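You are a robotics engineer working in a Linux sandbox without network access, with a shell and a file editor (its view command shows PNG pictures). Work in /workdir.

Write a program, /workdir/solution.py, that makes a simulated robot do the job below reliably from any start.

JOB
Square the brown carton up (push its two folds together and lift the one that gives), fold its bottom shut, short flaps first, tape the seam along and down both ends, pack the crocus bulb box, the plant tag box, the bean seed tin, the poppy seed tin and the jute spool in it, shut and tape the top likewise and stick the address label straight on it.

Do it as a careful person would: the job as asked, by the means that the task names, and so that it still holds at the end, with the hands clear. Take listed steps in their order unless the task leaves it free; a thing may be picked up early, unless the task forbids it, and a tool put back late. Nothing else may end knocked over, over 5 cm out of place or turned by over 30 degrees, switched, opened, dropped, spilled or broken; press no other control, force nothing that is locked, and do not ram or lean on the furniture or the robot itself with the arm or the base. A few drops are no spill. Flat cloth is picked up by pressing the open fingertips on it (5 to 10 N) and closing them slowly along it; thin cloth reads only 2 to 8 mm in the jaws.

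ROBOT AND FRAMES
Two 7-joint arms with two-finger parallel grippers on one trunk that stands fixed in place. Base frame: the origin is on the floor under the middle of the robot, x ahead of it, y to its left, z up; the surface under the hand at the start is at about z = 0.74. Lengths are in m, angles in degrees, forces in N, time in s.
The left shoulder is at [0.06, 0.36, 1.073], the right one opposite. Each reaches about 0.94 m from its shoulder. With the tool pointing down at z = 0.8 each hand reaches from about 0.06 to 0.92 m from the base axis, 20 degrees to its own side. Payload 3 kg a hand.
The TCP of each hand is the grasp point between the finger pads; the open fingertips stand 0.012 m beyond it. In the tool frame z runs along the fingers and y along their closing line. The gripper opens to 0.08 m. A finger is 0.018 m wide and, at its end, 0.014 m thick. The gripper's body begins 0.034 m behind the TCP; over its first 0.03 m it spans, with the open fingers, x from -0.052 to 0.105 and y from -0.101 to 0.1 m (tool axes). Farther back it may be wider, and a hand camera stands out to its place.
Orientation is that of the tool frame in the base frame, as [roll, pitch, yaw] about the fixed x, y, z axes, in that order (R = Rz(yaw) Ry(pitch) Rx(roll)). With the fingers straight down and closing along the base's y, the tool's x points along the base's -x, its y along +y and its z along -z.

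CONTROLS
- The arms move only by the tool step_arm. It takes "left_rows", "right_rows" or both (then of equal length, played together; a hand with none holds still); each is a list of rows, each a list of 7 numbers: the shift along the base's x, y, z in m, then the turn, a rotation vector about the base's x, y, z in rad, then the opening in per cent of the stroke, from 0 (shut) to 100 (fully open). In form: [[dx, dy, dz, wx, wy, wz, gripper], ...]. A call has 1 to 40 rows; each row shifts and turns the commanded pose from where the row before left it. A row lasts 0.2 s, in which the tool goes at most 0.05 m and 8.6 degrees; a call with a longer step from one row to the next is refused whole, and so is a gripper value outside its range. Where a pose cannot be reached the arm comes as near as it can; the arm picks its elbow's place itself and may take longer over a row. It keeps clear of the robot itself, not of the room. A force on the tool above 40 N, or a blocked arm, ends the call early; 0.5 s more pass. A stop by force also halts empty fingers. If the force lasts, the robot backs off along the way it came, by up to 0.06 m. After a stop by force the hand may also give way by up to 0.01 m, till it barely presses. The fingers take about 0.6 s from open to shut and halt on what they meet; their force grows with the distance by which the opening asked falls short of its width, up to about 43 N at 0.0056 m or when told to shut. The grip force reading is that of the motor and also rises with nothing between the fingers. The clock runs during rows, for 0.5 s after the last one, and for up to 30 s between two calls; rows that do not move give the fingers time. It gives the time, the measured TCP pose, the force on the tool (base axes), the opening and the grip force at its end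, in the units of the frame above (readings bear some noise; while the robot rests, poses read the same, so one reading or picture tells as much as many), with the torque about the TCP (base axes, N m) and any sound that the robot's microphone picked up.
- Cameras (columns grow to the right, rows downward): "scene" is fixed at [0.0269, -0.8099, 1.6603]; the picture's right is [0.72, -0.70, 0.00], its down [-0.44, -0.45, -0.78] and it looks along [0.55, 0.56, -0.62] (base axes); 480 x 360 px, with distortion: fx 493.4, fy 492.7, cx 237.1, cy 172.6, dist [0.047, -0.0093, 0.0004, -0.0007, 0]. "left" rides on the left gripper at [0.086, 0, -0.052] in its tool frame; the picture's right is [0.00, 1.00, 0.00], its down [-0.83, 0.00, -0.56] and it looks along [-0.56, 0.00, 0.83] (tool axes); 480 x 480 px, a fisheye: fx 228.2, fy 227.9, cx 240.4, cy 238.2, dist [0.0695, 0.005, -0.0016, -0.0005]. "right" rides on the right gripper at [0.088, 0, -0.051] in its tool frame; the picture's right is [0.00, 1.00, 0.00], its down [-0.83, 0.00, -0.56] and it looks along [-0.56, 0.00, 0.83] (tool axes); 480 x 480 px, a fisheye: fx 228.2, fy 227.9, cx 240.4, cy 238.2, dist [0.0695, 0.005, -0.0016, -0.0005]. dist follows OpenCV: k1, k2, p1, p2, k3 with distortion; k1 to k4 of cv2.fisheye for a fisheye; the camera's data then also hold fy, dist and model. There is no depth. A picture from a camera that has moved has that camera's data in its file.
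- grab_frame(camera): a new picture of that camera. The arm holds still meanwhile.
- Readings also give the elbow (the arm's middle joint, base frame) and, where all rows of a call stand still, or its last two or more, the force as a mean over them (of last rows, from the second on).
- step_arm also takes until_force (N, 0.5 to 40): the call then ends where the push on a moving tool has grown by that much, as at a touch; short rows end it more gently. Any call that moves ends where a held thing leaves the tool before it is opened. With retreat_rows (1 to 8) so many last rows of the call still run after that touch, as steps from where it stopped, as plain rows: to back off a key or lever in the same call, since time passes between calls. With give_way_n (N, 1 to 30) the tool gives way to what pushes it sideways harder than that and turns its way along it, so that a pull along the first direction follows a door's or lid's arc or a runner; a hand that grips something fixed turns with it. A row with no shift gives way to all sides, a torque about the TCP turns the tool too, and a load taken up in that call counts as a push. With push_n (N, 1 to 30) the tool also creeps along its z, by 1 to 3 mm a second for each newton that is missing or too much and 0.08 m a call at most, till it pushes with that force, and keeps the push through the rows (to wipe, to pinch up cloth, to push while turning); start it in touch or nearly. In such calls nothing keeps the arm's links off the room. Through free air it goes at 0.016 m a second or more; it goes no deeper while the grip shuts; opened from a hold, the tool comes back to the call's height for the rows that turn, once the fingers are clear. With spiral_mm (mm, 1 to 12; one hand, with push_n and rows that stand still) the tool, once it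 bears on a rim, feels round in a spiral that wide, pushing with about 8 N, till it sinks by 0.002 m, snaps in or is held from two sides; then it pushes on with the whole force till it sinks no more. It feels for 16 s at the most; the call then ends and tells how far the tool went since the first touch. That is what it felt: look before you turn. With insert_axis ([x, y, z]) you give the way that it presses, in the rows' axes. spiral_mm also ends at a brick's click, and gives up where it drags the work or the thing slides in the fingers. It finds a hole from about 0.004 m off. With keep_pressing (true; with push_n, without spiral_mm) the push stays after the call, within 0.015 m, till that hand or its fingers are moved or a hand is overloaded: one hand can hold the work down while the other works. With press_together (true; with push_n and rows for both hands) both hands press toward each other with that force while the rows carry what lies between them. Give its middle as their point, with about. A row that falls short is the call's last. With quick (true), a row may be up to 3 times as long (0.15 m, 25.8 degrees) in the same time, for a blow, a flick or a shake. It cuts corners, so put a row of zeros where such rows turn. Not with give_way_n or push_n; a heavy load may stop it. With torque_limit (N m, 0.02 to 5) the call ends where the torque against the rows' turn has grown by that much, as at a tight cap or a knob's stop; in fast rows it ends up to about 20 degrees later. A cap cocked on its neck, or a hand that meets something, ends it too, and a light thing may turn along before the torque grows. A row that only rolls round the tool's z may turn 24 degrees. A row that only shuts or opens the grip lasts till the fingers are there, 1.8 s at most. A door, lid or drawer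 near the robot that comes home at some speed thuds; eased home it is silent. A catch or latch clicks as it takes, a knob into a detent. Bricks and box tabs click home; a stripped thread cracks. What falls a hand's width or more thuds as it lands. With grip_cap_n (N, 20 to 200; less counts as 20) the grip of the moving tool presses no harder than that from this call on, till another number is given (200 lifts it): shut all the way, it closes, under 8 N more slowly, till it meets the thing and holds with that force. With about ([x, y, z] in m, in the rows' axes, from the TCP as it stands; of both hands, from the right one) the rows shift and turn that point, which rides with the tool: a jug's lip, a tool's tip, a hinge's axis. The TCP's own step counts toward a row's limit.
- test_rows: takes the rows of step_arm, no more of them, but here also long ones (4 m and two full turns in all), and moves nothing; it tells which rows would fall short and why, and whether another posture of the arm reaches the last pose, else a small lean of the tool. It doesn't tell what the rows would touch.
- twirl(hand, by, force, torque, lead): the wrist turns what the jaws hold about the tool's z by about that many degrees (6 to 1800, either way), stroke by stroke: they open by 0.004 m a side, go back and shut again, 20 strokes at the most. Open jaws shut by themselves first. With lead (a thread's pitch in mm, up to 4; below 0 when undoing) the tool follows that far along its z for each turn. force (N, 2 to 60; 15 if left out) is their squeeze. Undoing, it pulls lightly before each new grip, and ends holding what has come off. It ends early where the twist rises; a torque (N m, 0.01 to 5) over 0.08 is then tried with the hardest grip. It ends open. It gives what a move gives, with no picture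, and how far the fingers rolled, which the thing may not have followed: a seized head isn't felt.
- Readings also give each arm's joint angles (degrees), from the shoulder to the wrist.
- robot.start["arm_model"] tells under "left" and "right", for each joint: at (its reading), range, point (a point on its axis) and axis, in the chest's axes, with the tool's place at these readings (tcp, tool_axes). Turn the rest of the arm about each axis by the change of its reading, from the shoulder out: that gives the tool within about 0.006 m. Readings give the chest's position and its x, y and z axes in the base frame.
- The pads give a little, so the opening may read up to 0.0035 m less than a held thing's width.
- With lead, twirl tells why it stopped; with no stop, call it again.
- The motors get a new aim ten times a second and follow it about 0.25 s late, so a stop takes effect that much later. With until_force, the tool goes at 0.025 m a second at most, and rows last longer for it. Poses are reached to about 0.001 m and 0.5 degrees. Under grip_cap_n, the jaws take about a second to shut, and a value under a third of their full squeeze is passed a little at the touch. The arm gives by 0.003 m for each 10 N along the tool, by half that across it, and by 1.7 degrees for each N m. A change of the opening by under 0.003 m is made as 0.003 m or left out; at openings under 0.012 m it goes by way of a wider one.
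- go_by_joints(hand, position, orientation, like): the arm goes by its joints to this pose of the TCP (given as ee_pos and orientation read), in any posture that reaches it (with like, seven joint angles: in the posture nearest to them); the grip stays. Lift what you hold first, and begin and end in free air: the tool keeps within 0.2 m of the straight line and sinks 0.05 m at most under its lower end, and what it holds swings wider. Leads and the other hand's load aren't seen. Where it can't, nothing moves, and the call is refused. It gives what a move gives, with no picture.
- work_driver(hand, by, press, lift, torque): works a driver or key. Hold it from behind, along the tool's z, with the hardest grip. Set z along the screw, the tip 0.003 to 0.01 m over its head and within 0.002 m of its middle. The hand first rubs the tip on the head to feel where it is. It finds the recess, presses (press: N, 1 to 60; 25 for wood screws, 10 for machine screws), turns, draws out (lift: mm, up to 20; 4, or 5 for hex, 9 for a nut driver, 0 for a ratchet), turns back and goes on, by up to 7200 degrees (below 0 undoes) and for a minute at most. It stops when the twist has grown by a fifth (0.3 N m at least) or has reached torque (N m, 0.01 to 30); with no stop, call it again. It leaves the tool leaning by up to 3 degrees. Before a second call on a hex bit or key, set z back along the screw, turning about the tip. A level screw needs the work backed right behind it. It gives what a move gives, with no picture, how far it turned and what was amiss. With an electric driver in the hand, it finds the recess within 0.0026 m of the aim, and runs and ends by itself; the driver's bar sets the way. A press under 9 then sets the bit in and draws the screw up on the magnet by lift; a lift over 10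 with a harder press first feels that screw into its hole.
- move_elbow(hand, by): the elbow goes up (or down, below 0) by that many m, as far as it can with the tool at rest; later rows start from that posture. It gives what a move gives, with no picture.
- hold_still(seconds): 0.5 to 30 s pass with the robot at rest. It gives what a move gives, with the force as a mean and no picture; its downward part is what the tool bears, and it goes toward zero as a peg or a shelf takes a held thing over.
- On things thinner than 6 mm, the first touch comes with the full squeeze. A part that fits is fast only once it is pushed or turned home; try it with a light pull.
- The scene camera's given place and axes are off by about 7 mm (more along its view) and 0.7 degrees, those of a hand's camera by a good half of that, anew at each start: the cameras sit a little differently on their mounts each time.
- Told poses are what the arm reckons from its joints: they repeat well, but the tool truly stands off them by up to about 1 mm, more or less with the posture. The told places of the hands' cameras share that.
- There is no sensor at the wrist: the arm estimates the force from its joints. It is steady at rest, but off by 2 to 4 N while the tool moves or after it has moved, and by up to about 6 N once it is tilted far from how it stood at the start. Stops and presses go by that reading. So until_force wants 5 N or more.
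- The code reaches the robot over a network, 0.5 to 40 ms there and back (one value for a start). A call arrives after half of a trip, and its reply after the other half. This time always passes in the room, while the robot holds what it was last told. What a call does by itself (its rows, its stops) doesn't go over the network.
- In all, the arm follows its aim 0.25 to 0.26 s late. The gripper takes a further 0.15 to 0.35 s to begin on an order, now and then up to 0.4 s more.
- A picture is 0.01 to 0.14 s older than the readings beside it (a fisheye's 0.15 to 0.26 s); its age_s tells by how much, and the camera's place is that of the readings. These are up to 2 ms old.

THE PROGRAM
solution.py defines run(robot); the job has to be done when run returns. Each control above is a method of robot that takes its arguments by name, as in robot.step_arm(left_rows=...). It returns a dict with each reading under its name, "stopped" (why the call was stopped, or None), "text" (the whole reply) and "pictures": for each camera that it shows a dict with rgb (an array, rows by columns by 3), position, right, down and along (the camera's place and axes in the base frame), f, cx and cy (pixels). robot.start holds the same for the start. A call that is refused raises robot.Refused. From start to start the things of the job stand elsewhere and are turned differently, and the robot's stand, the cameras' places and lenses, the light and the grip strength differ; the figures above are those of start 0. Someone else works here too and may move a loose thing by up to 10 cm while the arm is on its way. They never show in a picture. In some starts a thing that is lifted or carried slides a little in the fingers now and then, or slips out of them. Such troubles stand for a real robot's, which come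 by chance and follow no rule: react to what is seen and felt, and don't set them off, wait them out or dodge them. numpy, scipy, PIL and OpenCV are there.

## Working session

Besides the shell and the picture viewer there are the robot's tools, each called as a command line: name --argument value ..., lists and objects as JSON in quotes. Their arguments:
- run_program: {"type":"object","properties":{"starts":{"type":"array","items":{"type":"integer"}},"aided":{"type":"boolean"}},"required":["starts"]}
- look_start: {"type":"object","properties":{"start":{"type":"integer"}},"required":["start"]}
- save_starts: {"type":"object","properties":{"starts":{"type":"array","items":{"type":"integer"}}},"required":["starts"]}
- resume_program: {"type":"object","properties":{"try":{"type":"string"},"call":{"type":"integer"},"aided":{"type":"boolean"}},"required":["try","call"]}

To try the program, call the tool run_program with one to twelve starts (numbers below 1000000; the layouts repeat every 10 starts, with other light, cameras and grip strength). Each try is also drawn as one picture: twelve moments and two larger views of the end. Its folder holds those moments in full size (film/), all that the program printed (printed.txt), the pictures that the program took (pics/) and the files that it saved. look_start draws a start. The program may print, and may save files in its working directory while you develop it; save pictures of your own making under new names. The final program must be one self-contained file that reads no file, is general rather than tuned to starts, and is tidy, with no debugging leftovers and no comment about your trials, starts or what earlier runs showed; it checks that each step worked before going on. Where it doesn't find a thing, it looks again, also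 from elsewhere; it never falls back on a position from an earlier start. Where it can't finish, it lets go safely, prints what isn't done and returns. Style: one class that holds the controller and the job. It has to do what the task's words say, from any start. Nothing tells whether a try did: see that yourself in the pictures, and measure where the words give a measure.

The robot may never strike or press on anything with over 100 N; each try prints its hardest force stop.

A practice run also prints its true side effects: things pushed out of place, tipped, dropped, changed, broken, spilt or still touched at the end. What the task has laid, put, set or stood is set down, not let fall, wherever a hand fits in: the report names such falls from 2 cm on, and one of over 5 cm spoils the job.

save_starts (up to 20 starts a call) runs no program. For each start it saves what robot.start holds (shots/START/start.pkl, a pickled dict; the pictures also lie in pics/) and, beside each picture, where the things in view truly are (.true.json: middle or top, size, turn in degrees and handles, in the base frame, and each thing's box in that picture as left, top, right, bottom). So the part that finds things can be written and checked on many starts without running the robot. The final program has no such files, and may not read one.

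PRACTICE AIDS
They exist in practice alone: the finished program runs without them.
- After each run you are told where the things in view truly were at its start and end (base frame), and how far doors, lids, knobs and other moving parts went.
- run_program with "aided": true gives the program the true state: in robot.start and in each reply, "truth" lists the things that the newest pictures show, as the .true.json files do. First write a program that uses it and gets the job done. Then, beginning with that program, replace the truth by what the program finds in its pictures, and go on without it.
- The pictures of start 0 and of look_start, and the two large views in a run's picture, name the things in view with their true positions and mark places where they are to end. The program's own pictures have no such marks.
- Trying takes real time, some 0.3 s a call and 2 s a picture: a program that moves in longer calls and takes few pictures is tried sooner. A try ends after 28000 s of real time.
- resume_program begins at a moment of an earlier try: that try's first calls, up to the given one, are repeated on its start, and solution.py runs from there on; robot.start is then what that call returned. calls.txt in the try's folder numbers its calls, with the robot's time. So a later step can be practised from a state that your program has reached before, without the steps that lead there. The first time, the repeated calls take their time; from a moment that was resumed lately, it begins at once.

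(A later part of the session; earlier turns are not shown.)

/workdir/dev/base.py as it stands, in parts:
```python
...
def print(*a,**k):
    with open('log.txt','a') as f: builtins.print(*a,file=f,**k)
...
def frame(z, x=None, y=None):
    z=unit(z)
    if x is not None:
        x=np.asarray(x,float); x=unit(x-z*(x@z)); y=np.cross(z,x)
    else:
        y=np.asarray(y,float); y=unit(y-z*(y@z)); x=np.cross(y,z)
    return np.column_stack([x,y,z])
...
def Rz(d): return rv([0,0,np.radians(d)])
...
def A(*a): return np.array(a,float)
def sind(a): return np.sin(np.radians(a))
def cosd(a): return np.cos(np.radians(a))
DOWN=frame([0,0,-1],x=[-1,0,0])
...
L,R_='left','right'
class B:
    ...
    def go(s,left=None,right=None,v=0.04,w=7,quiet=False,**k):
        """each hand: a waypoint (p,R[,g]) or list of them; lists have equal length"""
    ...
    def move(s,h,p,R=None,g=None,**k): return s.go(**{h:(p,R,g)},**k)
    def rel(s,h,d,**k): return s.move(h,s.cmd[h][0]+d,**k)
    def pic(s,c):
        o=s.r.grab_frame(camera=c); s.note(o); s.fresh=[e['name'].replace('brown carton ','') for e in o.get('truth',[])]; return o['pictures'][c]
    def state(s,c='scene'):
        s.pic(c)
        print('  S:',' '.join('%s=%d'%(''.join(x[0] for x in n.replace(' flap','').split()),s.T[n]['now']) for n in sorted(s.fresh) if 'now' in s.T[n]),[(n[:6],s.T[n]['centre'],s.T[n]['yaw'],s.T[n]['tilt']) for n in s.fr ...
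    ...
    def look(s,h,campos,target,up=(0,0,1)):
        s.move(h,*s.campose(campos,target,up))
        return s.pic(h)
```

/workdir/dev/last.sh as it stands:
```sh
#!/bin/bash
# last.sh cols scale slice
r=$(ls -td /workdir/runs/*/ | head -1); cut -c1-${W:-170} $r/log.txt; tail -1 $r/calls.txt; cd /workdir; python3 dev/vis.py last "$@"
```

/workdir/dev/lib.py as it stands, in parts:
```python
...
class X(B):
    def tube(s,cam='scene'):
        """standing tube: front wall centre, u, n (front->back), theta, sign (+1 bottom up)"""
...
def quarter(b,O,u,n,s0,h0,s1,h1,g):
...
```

resume_program --try "031_start6" --call 235 --aided true

```text
start 6: the program ran to its end; ended at 302 s after 11 calls; force stops 0; side effects: seed carton is still touched; seed carton back is still touched; picture: runs/035_start6/film.png
truly, at the start (base frame, m): brown carton middle [0.626, -0.173, 0.742], turned -84.0 degrees; crocus bulb box middle [0.869, -0.008, 0.76], turned -49.0 degrees; brown carton inside top [0.582, -0.178, 0.818], turned -84.0 degrees; plant tag box middle [0.745, 0.189, 0.752], turned 18.0 degrees; bean seed tin middle [0.597, 0.163, 0.756], turned 68.0 degrees; poppy seed tin middle [0.841, 0.138, 0.754], turned 164.0 degrees; jute spool middle [0.836, -0.171, 0.76], turned 46.0 degrees; address label middle [0.922, -0.396, 0.815], turned -90.0 degrees; brown carton back bottom flap middle [0.554, -0.332, 0.751], turned to 0.0 degrees (shut 90.0, open 0.0); brown carton front bottom flap middle [0.538, -0.183, 0.742], turned to 0.0 degrees (shut 90.0, open 0.0); brown carton left bottom flap middle [0.538, -0.147, 0.748], turned to 0.0 degrees (shut 90.0, open 0.0); brown carton back wall middle [0.642, -0.322, 0.751], turned to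 178.0 degrees (shut 90.0, open 0.0); brown carton left top flap middle [0.707, -0.129, 0.748], turned to 0.0 degrees (shut 90.0, open 0.0); brown carton left wall middle [0.622, -0.138, 0.748], turned to 2.0 degrees (shut 90.0, open 0.0); brown carton right wall middle [0.646, -0.357, 0.744], turned to 2.0 degrees (shut 90.0, open 0.0); brown carton front top flap middle [0.714, -0.163, 0.742], turned to 0.0 degrees (shut 90.0, open 0.0)
truly, at the end (base frame, m): brown carton middle [0.673, -0.252, 0.863], turned 31.0 degrees; crocus bulb box middle [0.869, -0.008, 0.76], turned -49.0 degrees; plant tag box middle [0.745, 0.189, 0.752], turned 18.0 degrees; bean seed tin middle [0.597, 0.163, 0.756], turned 68.0 degrees; poppy seed tin middle [0.841, 0.138, 0.754], turned 164.0 degrees; jute spool middle [0.836, -0.171, 0.76], turned 46.0 degrees; address label middle [0.922, -0.396, 0.815], turned -90.0 degrees; brown carton back wall middle [0.714, -0.104, 0.864], turned to 90.2 degrees (shut 90.0, open 0.0); brown carton front bottom flap middle [0.732, -0.229, 0.864], turned to 90.2 degrees (shut 90.0, open 0.0); brown carton back bottom flap middle [0.753, -0.154, 0.864], turned to 90.3 degrees (shut 90.0, open 0.0); brown carton back top flap middle [0.629, -0.081, 0.863], turned to 1.4 degrees (shut 90.0, open 0.0); brown carton front top flap middle [0.588, -0.227, 0.863], turned to 1.1 degrees (shut 90.0, open 0.0); brown carton left bottom flap middle [0.738, -0.191, 0.938], turned to 89.9 degrees (shut 90.0, open 0.0); brown carton left wall middle [0.693, -0.178, 0.975], turned to 89.9 degrees (shut 90.0, open 0.0); brown carton left top flap middle [0.611, -0.156, 0.975], turned to -0.1 degrees (shut 90.0, open 0.0); brown carton right top flap middle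 [0.613, -0.155, 0.751], turned to 0.0 degrees (shut 90.0, open 0.0)
truly, parts that move: brown carton back bottom flap turns from 90 (shut) to 0 (open) degrees: 0 at the start, 0 to 90.3 on the way, 90.3 at the end; brown carton front bottom flap turns from 90 (shut) to 0 (open) degrees: 0 at the start, 0 to 90.3 on the way, 90.2 at the end; brown carton left bottom flap turns from 90 (shut) to 0 (open) degrees: 0 at the start, 0 to 90 on the way, 89.9 at the end; brown carton back wall turns from 90 (shut) to 0 (open) degrees: 178 at the start, 90.1 to 178 on the way, 90.2 at the end; brown carton left top flap turns from 90 (shut) to 0 (open) degrees: 0 at the start, -0.1 to 0 on the way, -0.1 at the end; brown carton left wall turns from 90 (shut) to 0 (open) degrees: 2 at the start, 2 to 89.9 on the way, 89.9 at the end; brown carton right wall turns from 90 (shut) to 0 (open) degrees: 2 at the start, 2 to 89.9 on the way, 89.9 at the end; brown carton front top flap turns from 90 (shut) to 0 (open) degrees: 0 at the start, 0 to 1.5 on the way, 1.1 at the end
```

```bash
cd /workdir; W=135 dev/last.sh 3 0.8 ' -7:-1'
```

```text
  S: bb=90 bt=1 bw=90 fb=90 lb=90 rb=90 rt=0 rw=89 [('brown ', [0.637, -0.243, 0.866], -16.0, 90)]
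  tube M [ 0.6583 -0.1692  0.866 ] yaw -16.0 th 89.9 sg 1.0 fresh
l t 291.9 [ 0.7012 -0.0165  0.9902] e [-1.2 -1.1  0.2] 0.5 F [-1.9, -0.2, 1.9] w 0.0559 [-18, 55, 58, 82, 1, 55, 6]
r t 291.9 [ 0.6155 -0.3222  0.9918] e [1.3 0.8 1.8] 0.2 F [1.6, 2.7, 0.8] w 0.0559 [-76, 20, 73, 129, 38, 42, -18]
l t 296.0 [ 0.6849 -0.0808  0.8901] e [3.3 7.2 0.1] 0.4 F [3.4, 14.7, 3.3] w 0.02 [-18, 87, 66, 74, 26, 55, -26]
r t 296.0 [ 0.6365 -0.256   0.8915] e [ 1.5 -5.6  1.5] 0.3 F [-3.6, -11.6, 1.3] w 0.02 [-70, 70, 66, 122, 49, 40, -51]
l t 298.3 [ 0.7103 -0.0887  0.9392] e [ 3.1  6.6 -0.7] 0.5 F [3.6, 13.2, 0.3] w 0.02 [-12, 80, 61, 67, 35, 60, 15]
r t 298.3 [ 0.6626 -0.2637  0.9402] e [ 2.  -5.9  0.3] 0.5 F [-4.9, -10.8, -0.9] w 0.02 [-67, 60, 66, 119, 57, 46, -10]
  S: bb=90 bt=1 bw=90 fb=90 ft=1 lb=90 lw=89 rb=90 [('brown ', [0.65, -0.246, 0.921], -16.0, 90)]
l t 301.1 [ 0.7405 -0.0968  0.8661] e [1.2 7.7 0.6] 0.6 F [1.6, 12.6, 2.9] w 0.02 [8, 95, 53, 27, 37, 76, 69]
r t 301.1 [ 0.6934 -0.2725  0.866 ] e [ 0.7 -5.5  0.5] 0.1 F [-5.9, -8.6, -0.2] w 0.02 [-55, 64, 52, 107, 59, 54, 36]
  S: bb=90 bt=1 bw=90 fb=90 ft=1 lb=89 lw=89 rb=89 rw=89 [('brown ', [0.673, -0.252, 0.867], -73.0, 90)]
   !! ['left hand out of reach, approached as far as the arm can: row 1 (row 1: joint 2 at its end (1 is at the shoulder); short by 0.0
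   ABORT None
  S: bb=90 bt=1 bw=90 fb=90 ft=1 lb=89 lw=89 rb=89 rw=89 [('brown ', [0.673, -0.252, 0.863], 30.0, 90)]
246 301.9 s grab_frame
/workdir/runs/035_start6 ['288_right', '289_scene', '295_scene', '297_scene']
```

View /workdir/v/m.png

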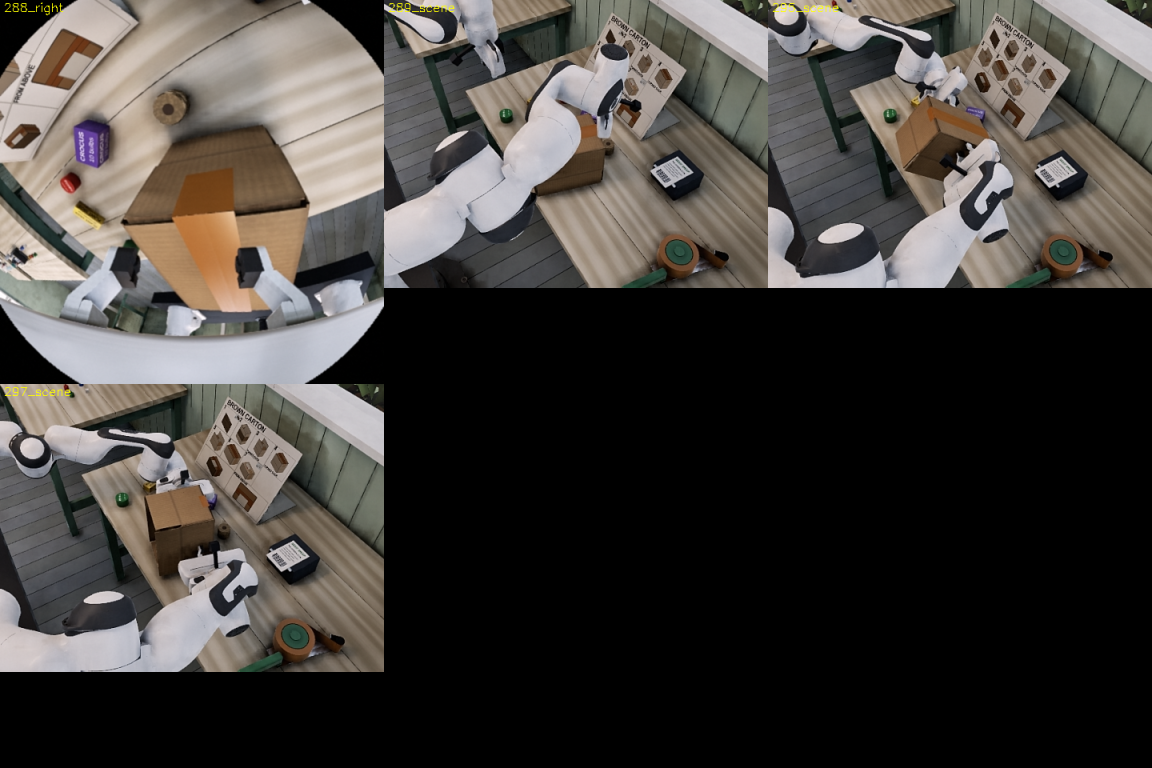

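```bash
cd /workdir
cat >> dev/lib.py <<'E'
def flap_pose(O,w,half,f,r=0.06,tilt=30,g=70,off=0,dz=0,inner=False):
    """O: rim centre at hinge height; f: 0 upright, 90 shut"""
    d=up*cosd(f)-w*sind(f); nn=w*cosd(f)+up*sind(f)
    R=frame(-up*cosd(tilt)-w*sind(tilt),x=w)
    if inner: nn=-nn
    c=O+dz*up+half*w+r*d+nn*((0 if inner else 0.0035)+off)
    return (c-R@A(0,0,0.012)+nn*(0.009*abs(R[:,0]@nn)),R,g)
E
cat > dev/e1.py <<'E'
def run(robot):
    b=X(robot); Z=0.74
    M,u,n,th=b.tube(); O=A(M[0],M[1],Z)
    b.rel(R_,up*0.1-n*0.2,quiet=True)
    b.go((O+up*0.25+n*0.16,frame(-n-up,x=-u)),(O+up*0.25-n*0.16,frame(n-up,x=-u)),quiet=True)
    quarter(b,O,u,n,0,0.15,0.0,0.1135,25)
    quarter(b,O,u,n,-0.11,0.15,0.0365-0.015,0.14,60)
    b.go((O+up*0.28+n*0.2,frame(-n-up,x=-u)),(O+up*0.28-n*0.2,frame(n-up,x=-u)),quiet=True)
    b.pic(L); c=b.T['inside']; print(c); O=A(*c['top'][:2],Z+0.108)
    def F(f,**k): return [flap_pose(O,s*n,0.075,f,tilt=20,inner=True,**k) for s in(1,-1)]
    def path(x,**k): b.go([a for a,c in x],[c for a,c in x],**k)
    path([F(0,off=0.008,dz=0.08),F(0,off=0.008,dz=0.03)]); path([F(0,off=0.008)],v=0.01); b.state()
    for f in(-60,-120,-150):
        path([F(x) for x in np.linspace(f+(60 if f>-130 else 30),f,5)],v=0.01); b.state()
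    path([F(x) for x in np.linspace(-150,-40,8)],v=0.012); b.state()
    path([F(-40,dz=0.08)]); b.state(L)
E
cat dev/base.py dev/lib.py dev/e1.py > solution.py
```

```text
(no output)
```

resume_program --try "031_start6" --call 235 --aided true

```text
start 6: the program ran to its end; ended at 338 s after 38 calls; force stops 0; side effects: none; picture: runs/036_start6/film.png
truly, at the start (base frame, m): brown carton middle [0.626, -0.173, 0.742], turned -84.0 degrees; crocus bulb box middle [0.869, -0.008, 0.76], turned -49.0 degrees; brown carton inside top [0.582, -0.178, 0.818], turned -84.0 degrees; plant tag box middle [0.745, 0.189, 0.752], turned 18.0 degrees; bean seed tin middle [0.597, 0.163, 0.756], turned 68.0 degrees; poppy seed tin middle [0.841, 0.138, 0.754], turned 164.0 degrees; jute spool middle [0.836, -0.171, 0.76], turned 46.0 degrees; address label middle [0.922, -0.396, 0.815], turned -90.0 degrees; brown carton back bottom flap middle [0.554, -0.332, 0.751], turned to 0.0 degrees (shut 90.0, open 0.0); brown carton front bottom flap middle [0.538, -0.183, 0.742], turned to 0.0 degrees (shut 90.0, open 0.0); brown carton left bottom flap middle [0.538, -0.147, 0.748], turned to 0.0 degrees (shut 90.0, open 0.0); brown carton back wall middle [0.642, -0.322, 0.751], turned to 178.0 degrees (shut 90.0, open 0.0); brown carton left top flap middle [0.707, -0.129, 0.748], turned to 0.0 degrees (shut 90.0, open 0.0); brown carton left wall middle [0.622, -0.138, 0.748], turned to 2.0 degrees (shut 90.0, open 0.0); brown carton right wall middle [0.646, -0.357, 0.744], turned to 2.0 degrees (shut 90.0, open 0.0); brown carton front top flap middle [0.714, -0.163, 0.742], turned to 0.0 degrees (shut 90.0, open 0.0)
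truly, at the end (base frame, m): brown carton middle [0.622, -0.239, 0.792], turned 164.0 degrees; crocus bulb box middle [0.869, -0.008, 0.76], turned -49.0 degrees; brown carton inside top [0.643, -0.165, 0.748], turned 164.0 degrees; poppy seed tin middle [0.841, 0.138, 0.754], turned 164.0 degrees; jute spool middle [0.836, -0.171, 0.76], turned 46.0 degrees; address label middle [0.922, -0.396, 0.815], turned -90.0 degrees; brown carton back top flap middle [0.675, -0.055, 0.851], turned to -78.0 degrees (shut 90.0, open 0.0); brown carton front top flap middle [0.612, -0.275, 0.851], turned to -78.1 degrees (shut 90.0, open 0.0); brown carton left top flap middle [0.751, -0.196, 0.877], turned to -0.1 degrees (shut 90.0, open 0.0); brown carton back wall middle [0.664, -0.091, 0.792], turned to 90.2 degrees (shut 90.0, open 0.0); brown carton right top flap middle [0.536, -0.134, 0.877], turned to 0.2 degrees (shut 90.0, open 0.0); brown carton left wall middle [0.751, -0.196, 0.792], turned to 89.8 degrees (shut 90.0, open 0.0); brown carton back bottom flap middle [0.654, -0.128, 0.742], turned to 90.2 degrees (shut 90.0, open 0.0); brown carton front bottom flap middle [0.633, -0.202, 0.742], turned to 90.2 degrees (shut 90.0, open 0.0); brown carton right wall middle [0.536, -0.134, 0.792], turned to 89.8 degrees (shut 90.0, open 0.0); brown carton left bottom flap middle [0.714, -0.185, 0.746], turned to 89.9 degrees (shut 90.0, open 0.0)
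truly, parts that move: brown carton back bottom flap turns from 90 (shut) to 0 (open) degrees: 0 at the start, 0 to 90.3 on the way, 90.2 at the end; brown carton front bottom flap turns from 90 (shut) to 0 (open) degrees: 0 at the start, 0 to 90.3 on the way, 90.2 at the end; brown carton left bottom flap turns from 90 (shut) to 0 (open) degrees: 0 at the start, 0 to 90 on the way, 89.9 at the end; brown carton back wall turns from 90 (shut) to 0 (open) degrees: 178 at the start, 90.1 to 178 on the way, 90.2 at the end; brown carton left top flap turns from 90 (shut) to 0 (open) degrees: 0 at the start, -0.1 to 0 on the way, -0.1 at the end; brown carton left wall turns from 90 (shut) to 0 (open) degrees: 2 at the start, 2 to 89.9 on the way, 89.8 at the end; brown carton right wall turns from 90 (shut) to 0 (open) degrees: 2 at the start, 2 to 89.9 on the way, 89.8 at the end; brown carton front top flap turns from 90 (shut) to 0 (open) degrees: 0 at the start, -149.4 to 9 on the way, -78.1 at the end
```

```bash
cd /workdir; W=135 dev/last.sh 3 0.8 ' -7:-1' | tail -32
```

```text
l t 312.4 [ 0.6338 -0.0711  0.9556] e [ 1.8  2.7 -1.3] 0.5 F [0.3, 6.3, 0.5] w 0.0481 [-25, 72, 66, 94, 40, 50, 8]
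r t 312.4 [ 0.5872 -0.2376  0.9584] e [ 1.8 -1.4  1.5] 0.3 F [-1.9, -3.9, -0.9] w 0.0481 [-77, 56, 73, 134, 63, 42, -16]
  S: bb=90 bt=9 bw=90 fb=90 ft=9 lb=89 lt=0 lw=89 rt=0 [('brown ', [0.629, -0.241, 0.874], 165.0, 91)]
l t 315.1 [ 0.7031 -0.0905  0.8914] e [ 0.8  3.4 -0.6] 0.4 F [0.6, 5.0, 1.9] w 0.0481 [-8, 80, 53, 64, 43, 63, 59]
r t 315.1 [ 0.6573 -0.2579  0.8932] e [ 1.6 -1.5  1.2] 0.0 F [-1.8, -3.3, -0.4] w 0.0481 [-60, 60, 57, 117, 62, 51, 34]
  S: bb=90 bt=8 bw=90 fb=90 ft=8 lb=89 lt=0 lw=89 rt=0 [('brown ', [0.623, -0.239, 0.808], 164.0, 91)]
l t 316.3 [ 0.703  -0.0913  0.8801] e [0.7 2.6 0.1] 0.3 F [-0.6, 7.7, 3.0] w 0.0481 [-7, 81, 52, 63, 43, 64, 59]
r t 316.3 [ 0.6573 -0.2585  0.8811] e [ 1.6 -2.1  1.1] 0.1 F [-2.8, -4.4, -0.2] w 0.0481 [-60, 61, 57, 116, 61, 50, 33]
  S: bb=90 bt=1 bw=90 fb=90 ft=1 lb=89 lt=0 lw=89 rt=0 [('brown ', [0.623, -0.239, 0.792], 164.0, 90)]
{'name': 'brown carton inside', 'top': [0.673, -0.173, 0.955], 'size': [0.208, 0.138], 'yaw': -16.0}
l t 326.2 [ 0.6882 -0.1149  0.9491] e [-2.1 -2.1 -0.2] 0.4 F [-1.4, 0.2, 1.5] w 0.0559 [4, 62, 52, 64, -28, 64, -61]
r t 326.2 [ 0.6576 -0.2303  0.9511] e [1.9 2.9 1.8] 0.0 F [-0.4, 2.1, 2.3] w 0.0559 [-50, 32, 62, 119, -15, 37, -57]
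l t 327.3 [ 0.6883 -0.1154  0.9193] e [-2.  -2.6  0. ] 0.4 F [-1.1, -0.6, 1.6] w 0.0559 [4, 63, 51, 64, -29, 61, -62]
r t 327.3 [ 0.657  -0.2308  0.9208] e [1.3 2.4 1.5] 0.1 F [0.3, 1.5, 1.6] w 0.0559 [-47, 34, 58, 120, -17, 34, -56]
  S: bb=90 bt=1 bw=90 fb=90 ft=1 lt=0 lw=89 rt=0 rw=89 [('brown ', [0.623, -0.239, 0.792], 164.0, 90)]
l t 329.7 [ 0.706  -0.0538  0.8981] e [-2.2 -3.5  2.9] 0.2 F [-1.7, -3.9, 3.4] w 0.0559 [-3, 62, 51, 72, -28, 58, -66]
r t 329.7 [ 0.6399 -0.2926  0.8986] e [2.1 3.1 3.4] 0.1 F [0.8, 3.8, 5.6] w 0.0559 [-55, 35, 59, 125, -18, 32, -62]
  S: bb=90 bt=-53 bw=90 fb=90 ft=-52 lt=0 lw=89 rt=0 rw=89 [('brown ', [0.623, -0.239, 0.792], 164.0, 90)]
l t 332.1 [ 0.709  -0.0459  0.8328] e [-0.3  0.4  2.2] 0.5 F [-1.7, 5.0, 5.0] w 0.0559 [-2, 67, 48, 71, -29, 53, -67]
r t 332.1 [ 0.638  -0.3007  0.8342] e [ 1.3 -1.   3.6] 0.2 F [-1.8, -3.3, 4.3] w 0.0559 [-49, 40, 50, 124, -23, 26, -61]
  S: bb=90 bt=-115 bw=90 fb=90 ft=-114 lb=89 lt=0 lw=89 rb=89 [('brown ', [0.623, -0.239, 0.792], 164.0, 90)]
l t 333.6 [ 0.7043 -0.063   0.812 ] e [-0.2  0.3  1.8] 0.4 F [1.2, 5.5, 1.7] w 0.0559 [0, 69, 46, 69, -30, 52, -67]
r t 333.6 [ 0.6429 -0.2834  0.8129] e [ 1.4 -0.7  2.7] 0.2 F [-1.4, -3.4, 3.0] w 0.0559 [-44, 43, 46, 122, -25, 24, -59]
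  S: bb=90 bt=-149 bw=90 fb=90 ft=-149 lb=89 lt=0 lw=89 rb=89 [('brown ', [0.623, -0.239, 0.792], 164.0, 90)]
l t 337.2 [ 0.7014 -0.0689  0.9106] e [-2.2 -2.8 -0.1] 0.4 F [-1.0, -0.5, 1.8] w 0.0559 [-2, 62, 51, 70, -28, 59, -64]
r t 337.2 [ 0.6437 -0.278   0.9128] e [1.3 1.9 2.1] 0.1 F [-0.2, 1.5, 1.1] w 0.0559 [-54, 33, 60, 124, -17, 33, -61]
  S: bb=90 bt=-78 bw=90 fb=90 ft=-78 lt=0 lw=89 rt=0 rw=89 [('brown ', [0.622, -0.239, 0.792], 164.0, 90)]
l t 338.3 [ 0.7015 -0.068   0.9915] e [-2.1 -1.9  0.8] 0.4 F [-0.3, -1.8, 0.6] w 0.0559 [-2, 56, 53, 67, -25, 67, -64]
r t 338.3 [ 0.643  -0.2779  0.9928] e [0.6 2.  2.1] 0.1 F [0.7, 2.2, 0.8] w 0.0559 [-64, 27, 72, 122, -10, 42, -63]
  S: bb=90 bt=-78 bw=90 fb=90 ft=-78 lt=0 lw=89 rt=0 rw=89 [('brown ', [0.622, -0.239, 0.792], 164.0, 90)]
273 338.3 s grab_frame
/workdir/runs/036_start6 ['313_left', '316_scene', '318_scene', '320_scene', '322_scene', '324_scene']
```

View /workdir/v/m.png

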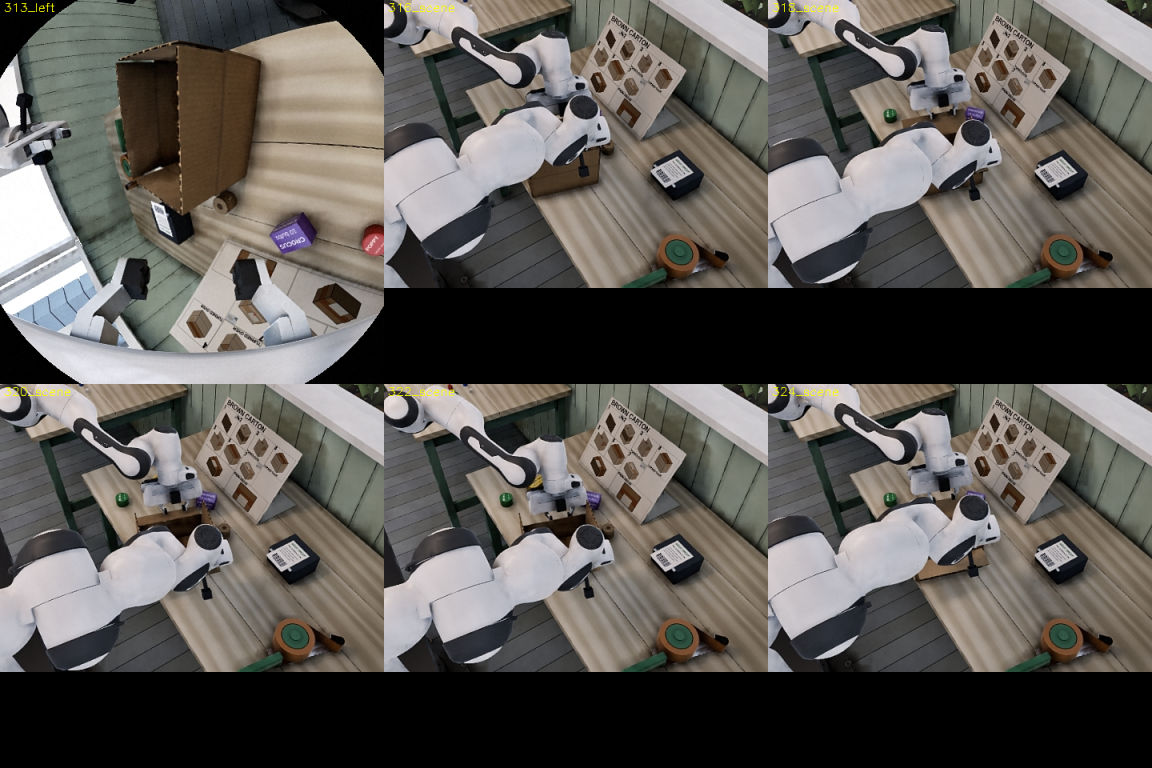

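```bash
cd /workdir
cat > dev/e1.py <<'E'
def run(robot):
    b=X(robot); Z=0.74
    O=A(0.643,-0.165,0.7475); u=A(cosd(-16),sind(-16),0); n=np.cross(up,u)
    b.go((A(0.65,0.15,1.0),DOWN),(A(0.55,-0.5,1.05),DOWN),quiet=True); b.pic(L)
    for name,H,s,w,h in(('plant tag box',0.024,-0.02,0.03,0.105),('bean seed tin',0.032,-0.02,-0.035,0.083)):
        t=b.T[name]; p=A(*t['centre'][:2],Z+H); R=Rz(t['yaw'] if 'box' in name else 0)@DOWN
        b.move(L,p+up*0.08,R,100,quiet=True); b.move(L,p,R,100,v=0.02,quiet=True); b.go(left=(p,R,0),grip_cap_n=20)
        b.move(L,p+up*0.22,R,0)
        R=frame(-up,x=-u); c=O-s*u+w*n
        b.move(L,c+up*0.23,R,0,quiet=True); b.move(L,c+up*h,R,0,v=0.015); b.pic(L); print(b.T[name])
        b.move(L,c+up*h,R,90); b.move(L,c+up*0.23,R,90,quiet=True); b.state(L)
E
cat dev/base.py dev/lib.py dev/e1.py > solution.py
```

```text
(no output)
```

resume_program --try "036_start6" --call 273 --aided true

```text
start 6: the program ran to its end; ended at 368 s after 18 calls; force stops 0; side effects: sp beans is still touched; picture: runs/037_start6/film.png
truly, at the start (base frame, m): brown carton middle [0.626, -0.173, 0.742], turned -84.0 degrees; crocus bulb box middle [0.869, -0.008, 0.76], turned -49.0 degrees; brown carton inside top [0.582, -0.178, 0.818], turned -84.0 degrees; plant tag box middle [0.745, 0.189, 0.752], turned 18.0 degrees; bean seed tin middle [0.597, 0.163, 0.756], turned 68.0 degrees; poppy seed tin middle [0.841, 0.138, 0.754], turned 164.0 degrees; jute spool middle [0.836, -0.171, 0.76], turned 46.0 degrees; address label middle [0.922, -0.396, 0.815], turned -90.0 degrees; brown carton back bottom flap middle [0.554, -0.332, 0.751], turned to 0.0 degrees (shut 90.0, open 0.0); brown carton front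 bottom flap middle [0.538, -0.183, 0.742], turned to 0.0 degrees (shut 90.0, open 0.0); brown carton left bottom flap middle [0.538, -0.147, 0.748], turned to 0.0 degrees (shut 90.0, open 0.0); brown carton back wall middle [0.642, -0.322, 0.751], turned to 178.0 degrees (shut 90.0, open 0.0); brown carton left top flap middle [0.707, -0.129, 0.748], turned to 0.0 degrees (shut 90.0, open 0.0); brown carton left wall middle [0.622, -0.138, 0.748], turned to 2.0 degrees (shut 90.0, open 0.0); brown carton right wall middle [0.646, -0.357, 0.744], turned to 2.0 degrees (shut 90.0, open 0.0); brown carton front top flap middle [0.714, -0.163, 0.742], turned to 0.0 degrees (shut 90.0, open 0.0)
truly, at the end (base frame, m): brown carton middle [0.624, -0.233, 0.792], turned 164.0 degrees; crocus bulb box middle [0.869, -0.008, 0.76], turned -49.0 degrees; brown carton inside top [0.645, -0.159, 0.748], turned 164.0 degrees; plant tag box middle [0.67, -0.136, 0.758], turned -16.0 degrees; bean seed tin middle [0.649, -0.179, 0.963], turned 50.0 degrees; poppy seed tin middle [0.841, 0.138, 0.754], turned 164.0 degrees; jute spool middle [0.836, -0.171, 0.76], turned 46.0 degrees; address label middle [0.922, -0.396, 0.815], turned -90.0 degrees; brown carton left top flap middle [0.753, -0.19, 0.877], turned to -0.1 degrees (shut 90.0, open 0.0); brown carton right top flap middle [0.537, -0.129, 0.877], turned to 0.2 degrees (shut 90.0, open 0.0); brown carton front top flap middle [0.614, -0.269, 0.851], turned to -77.8 degrees (shut 90.0, open 0.0); brown carton back top flap middle [0.676, -0.049, 0.851], turned to -78.0 degrees (shut 90.0, open 0.0); brown carton back wall middle [0.666, -0.085, 0.792], turned to 90.2 degrees (shut 90.0, open 0.0); brown carton left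 wall middle [0.753, -0.189, 0.792], turned to 89.8 degrees (shut 90.0, open 0.0); brown carton right wall middle [0.537, -0.129, 0.792], turned to 89.8 degrees (shut 90.0, open 0.0); brown carton front bottom flap middle [0.635, -0.196, 0.742], turned to 90.2 degrees (shut 90.0, open 0.0)
truly, parts that move: brown carton back bottom flap turns from 90 (shut) to 0 (open) degrees: 0 at the start, 0 to 90.3 on the way, 90.2 at the end; brown carton front bottom flap turns from 90 (shut) to 0 (open) degrees: 0 at the start, 0 to 90.3 on the way, 90.2 at the end; brown carton left bottom flap turns from 90 (shut) to 0 (open) degrees: 0 at the start, 0 to 90 on the way, 89.9 at the end; brown carton back wall turns from 90 (shut) to 0 (open) degrees: 178 at the start, 90.1 to 178 on the way, 90.2 at the end; brown carton left top flap turns from 90 (shut) to 0 (open) degrees: 0 at the start, -0.1 to 0 on the way, -0.1 at the end; brown carton left wall turns from 90 (shut) to 0 (open) degrees: 2 at the start, 2 to 89.9 on the way, 89.8 at the end; brown carton right wall turns from 90 (shut) to 0 (open) degrees: 2 at the start, 2 to 89.9 on the way, 89.8 at the end; brown carton front top flap turns from 90 (shut) to 0 (open) degrees: 0 at the start, -149.4 to 9 on the way, -77.8 at the end
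```

```bash
cd /workdir; W=160 dev/last.sh 4 0.7 ' -4:' | tail -32
```

```text
l t 347.7 [0.7459 0.1881 0.7627] e [ 0.9 -0.9 -1.3] 0.3 F [-0.2, 0.8, -0.5] w 0.035 [-4, 55, 22, 85, -26, 45, 46]
l t 349.4 [0.7456 0.1887 0.9828] e [ 0.6 -0.3 -1.2] 0.2 F [-1.9, -0.9, -1.3] w 0.035 [-8, 36, 28, 85, -18, 64, 42]
l t 354.2 [ 0.6712 -0.1422  0.8514] e [ 0.7 -0.5 -1.1] 0.3 F [-0.8, -0.6, -0.8] w 0.035 [25, 66, 28, 51, -28, 68, 33]
{'name': 'plant tag box', 'centre': [0.67, -0.142, 0.841], 'size': [0.085, 0.036, 0.024], 'yaw': -16.0, 'tilt': 0, 'foot_top_z': [0.829, 0.853]}
l t 355.4 [ 0.6712 -0.1422  0.8516] e [ 0.7 -0.5 -0.9] 0.3 F [-0.8, -0.3, -0.5] w 0.072 [25, 66, 28, 51, -28, 68, 33]
  S: bb=90 bt=-78 bw=90 ft=-77 lt=0 lw=89 rt=0 rw=89 [('brown ', [0.624, -0.233, 0.792], 164.0, 90)]
l t 363.4 [0.5974 0.1626 0.7713] e [ 0.4 -0.4 -0.7] 0.1 F [-0.1, 0.0, 1.4] w 0.049 [-6, 38, 24, 119, -31, 29, 41]
l t 365.1 [0.5971 0.1632 0.9919] e [ 0.1  0.2 -0.1] 0.1 F [-2.3, -1.4, 0.2] w 0.0485 [-18, 12, 39, 119, -9, 52, 27]
   !! ['left hand out of reach, approached as far as the arm can: row 10 (row 10: the arm is stretched; short by 0.025 m and 1.0 degrees)']
   ABORT None
  S: bt=-78 bw=90 fb=90 ft=-77 lt=0 lw=89 rt=0 rw=89 [('brown ', [0.624, -0.233, 0.792], 164.0, 90)]
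291 368.0 s grab_frame
/workdir/runs/037_start6 ['332_left', '339_left', '343_left', '349_scene']
```

View /workdir/v/m.png

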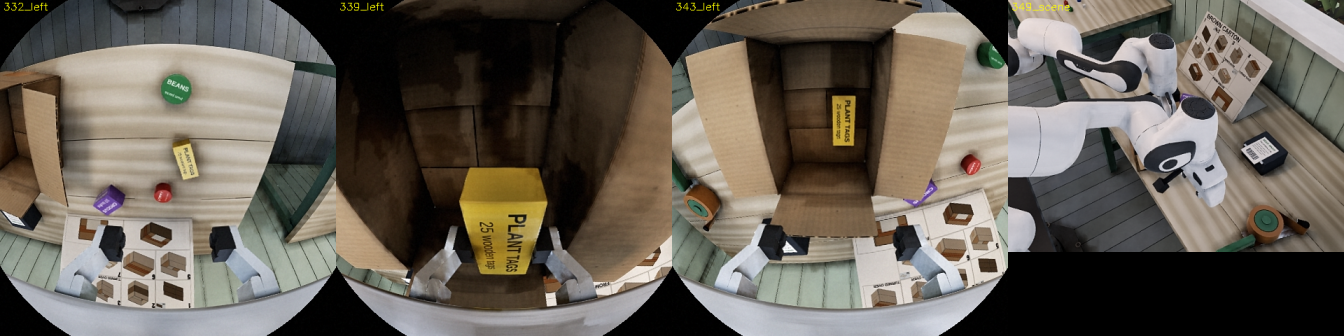

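```bash
cd /workdir
cat > dev/e1.py <<'E'
def run(robot):
    b=X(robot); Z=0.74
    b.move(R_,A(0.7,-0.4,1.0),DOWN); b.pic(R_); t=b.T['address label']; print(t,b.T.get('label feeder'))
    c=A(*t['centre'])
    b.look(R_,c+A(-0.13,0,0.10),c+A(-0.03,0,0),up=(1,0,0))
    R=frame([cosd(50),0,-sind(50)],x=[-1,0,0]); b.move(R_,c+A(-0.1,0,0.04),R); b.pic(R_)
    R=frame([0.3,0.8,-0.75],x=[0,-1,0]); b.move(R_,c+A(-0.06,-0.08,0.08),R); b.move(R_,c+A(-0.06,-0.06,0.045),R); b.pic(R_)
E
cat dev/base.py dev/lib.py dev/e1.py > solution.py; sed -i 's/    b.look(R_,c+A(-0.13,0,0.10).*//' solution.py
```

```text
(no output)
```

run_program --starts '[6]' --aided true

```text
start 6: the program ran to its end; ended at 9 s after 7 calls; force stops 0; side effects: none; picture: runs/038_start6/film.png
truly, at the start (base frame, m): brown carton middle [0.626, -0.173, 0.742], turned -84.0 degrees; crocus bulb box middle [0.869, -0.008, 0.76], turned -49.0 degrees; brown carton inside top [0.582, -0.178, 0.818], turned -84.0 degrees; plant tag box middle [0.745, 0.189, 0.752], turned 18.0 degrees; bean seed tin middle [0.597, 0.163, 0.756], turned 68.0 degrees; poppy seed tin middle [0.841, 0.138, 0.754], turned 164.0 degrees; jute spool middle [0.836, -0.171, 0.76], turned 46.0 degrees; address label middle [0.922, -0.396, 0.815], turned -90.0 degrees; brown carton back bottom flap middle [0.554, -0.332, 0.751], turned to 0.0 degrees (shut 90.0, open 0.0); brown carton front bottom flap middle [0.538, -0.183, 0.742], turned to 0.0 degrees (shut 90.0, open 0.0); brown carton left bottom flap middle [0.538, -0.147, 0.748], turned to 0.0 degrees (shut 90.0, open 0.0); brown carton back wall middle [0.642, -0.322, 0.751], turned to 178.0 degrees (shut 90.0, open 0.0); brown carton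 left top flap middle [0.707, -0.129, 0.748], turned to 0.0 degrees (shut 90.0, open 0.0); brown carton left wall middle [0.622, -0.138, 0.748], turned to 2.0 degrees (shut 90.0, open 0.0); brown carton right wall middle [0.646, -0.357, 0.744], turned to 2.0 degrees (shut 90.0, open 0.0); brown carton front top flap middle [0.714, -0.163, 0.742], turned to 0.0 degrees (shut 90.0, open 0.0)
truly, at the end (base frame, m): brown carton middle [0.626, -0.173, 0.742], turned -84.0 degrees; crocus bulb box middle [0.869, -0.008, 0.76], turned -49.0 degrees; brown carton inside top [0.582, -0.178, 0.818], turned -84.0 degrees; plant tag box middle [0.745, 0.189, 0.752], turned 18.0 degrees; bean seed tin middle [0.597, 0.163, 0.756], turned 68.0 degrees; poppy seed tin middle [0.841, 0.138, 0.754], turned 164.0 degrees; jute spool middle [0.836, -0.171, 0.76], turned 46.0 degrees; address label middle [0.922, -0.396, 0.815], turned -90.0 degrees; label feeder middle [0.948, -0.396, 0.777], turned -90.0 degrees; brown carton right top flap middle [0.73, -0.348, 0.744], turned to -0.0 degrees (shut 90.0, open 0.0); green tape gun middle [0.731, -0.614, 0.769], turned -8.0 degrees; brown carton back top flap middle [0.731, -0.312, 0.751], turned to 0.0 degrees (shut 90.0, open 0.0); brown carton right wall middle [0.646, -0.357, 0.744], turned to 2.0 degrees (shut 90.0, open 0.0); brown carton back wall middle [0.642, -0.322, 0.751], turned to 178.0 degrees (shut 90.0, open 0.0); brown carton front top flap middle [0.714, -0.163, 0.742], turned to 0.0 degrees (shut 90.0, open 0.0); brown carton back bottom flap middle [0.554, -0.332, 0.751], turned to 0.0 degrees (shut 90.0, open 0.0)
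truly, parts that move: brown carton back bottom flap turns from 90 (shut) to 0 (open) degrees: 0 at the start, 0 to 0 on the way, 0 at the end; brown carton front bottom flap turns from 90 (shut) to 0 (open) degrees: 0 at the start, 0 to 0 on the way, 0 at the end; brown carton left bottom flap turns from 90 (shut) to 0 (open) degrees: 0 at the start, 0 to 0 on the way, 0 at the end; brown carton back wall turns from 90 (shut) to 0 (open) degrees: 178 at the start, 178 to 178 on the way, 178 at the end; brown carton left top flap turns from 90 (shut) to 0 (open) degrees: 0 at the start, 0 to 0 on the way, 0 at the end; brown carton left wall turns from 90 (shut) to 0 (open) degrees: 2 at the start, 2 to 2 on the way, 2 at the end; brown carton right wall turns from 90 (shut) to 0 (open) degrees: 2 at the start, 2 to 2 on the way, 2 at the end; brown carton front top flap turns from 90 (shut) to 0 (open) degrees: 0 at the start, 0 to 0 on the way, 0 at the end
```

```bash
cd /workdir; W=330 dev/last.sh 2 1.5 ' -2:' | tail -32
```

```text
r t 1.9 [ 0.6998 -0.4001  1.0005] e [-0.2 -0.1  0.5] 0.2 F [-0.8, 1.1, 2.1] w 0.08 [-1, 20, -3, 102, 1, 58, -4]
{'name': 'address label', 'centre': [0.922, -0.396, 0.815], 'size': [0.076, 0.114, 0.0], 'yaw': -90.0, 'tilt': 0, 'foot_top_z': [0.814, 0.816]} {'name': 'label feeder', 'centre': [0.948, -0.396, 0.777], 'size': [0.12, 0.118, 0.075], 'yaw': -90.0, 'tilt': 0, 'foot_top_z': [0.74, 0.815]}
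r t 3.9 [ 0.822  -0.3962  0.8553] e [ 0.  -0.2  0.3] 0.2 F [0.1, 1.2, -0.6] w 0.08 [-6, 46, 4, 101, 6, -7, -10]
r t 8.0 [ 0.8633 -0.4762  0.8952] e [ 1.3 -0.2  0.2] 0.4 F [-0.1, 2.0, 0.3] w 0.08 [-45, 85, 71, 49, -24, 66, -113]
r t 9.0 [ 0.8627 -0.4557  0.8602] e [0.7 0.3 0.2] 0.3 F [0.2, 2.9, 1.7] w 0.08 [-45, 87, 70, 52, -25, 62, -114]
7 9.1 s grab_frame
/workdir/runs/038_start6 ['004_right', '008_right']
```

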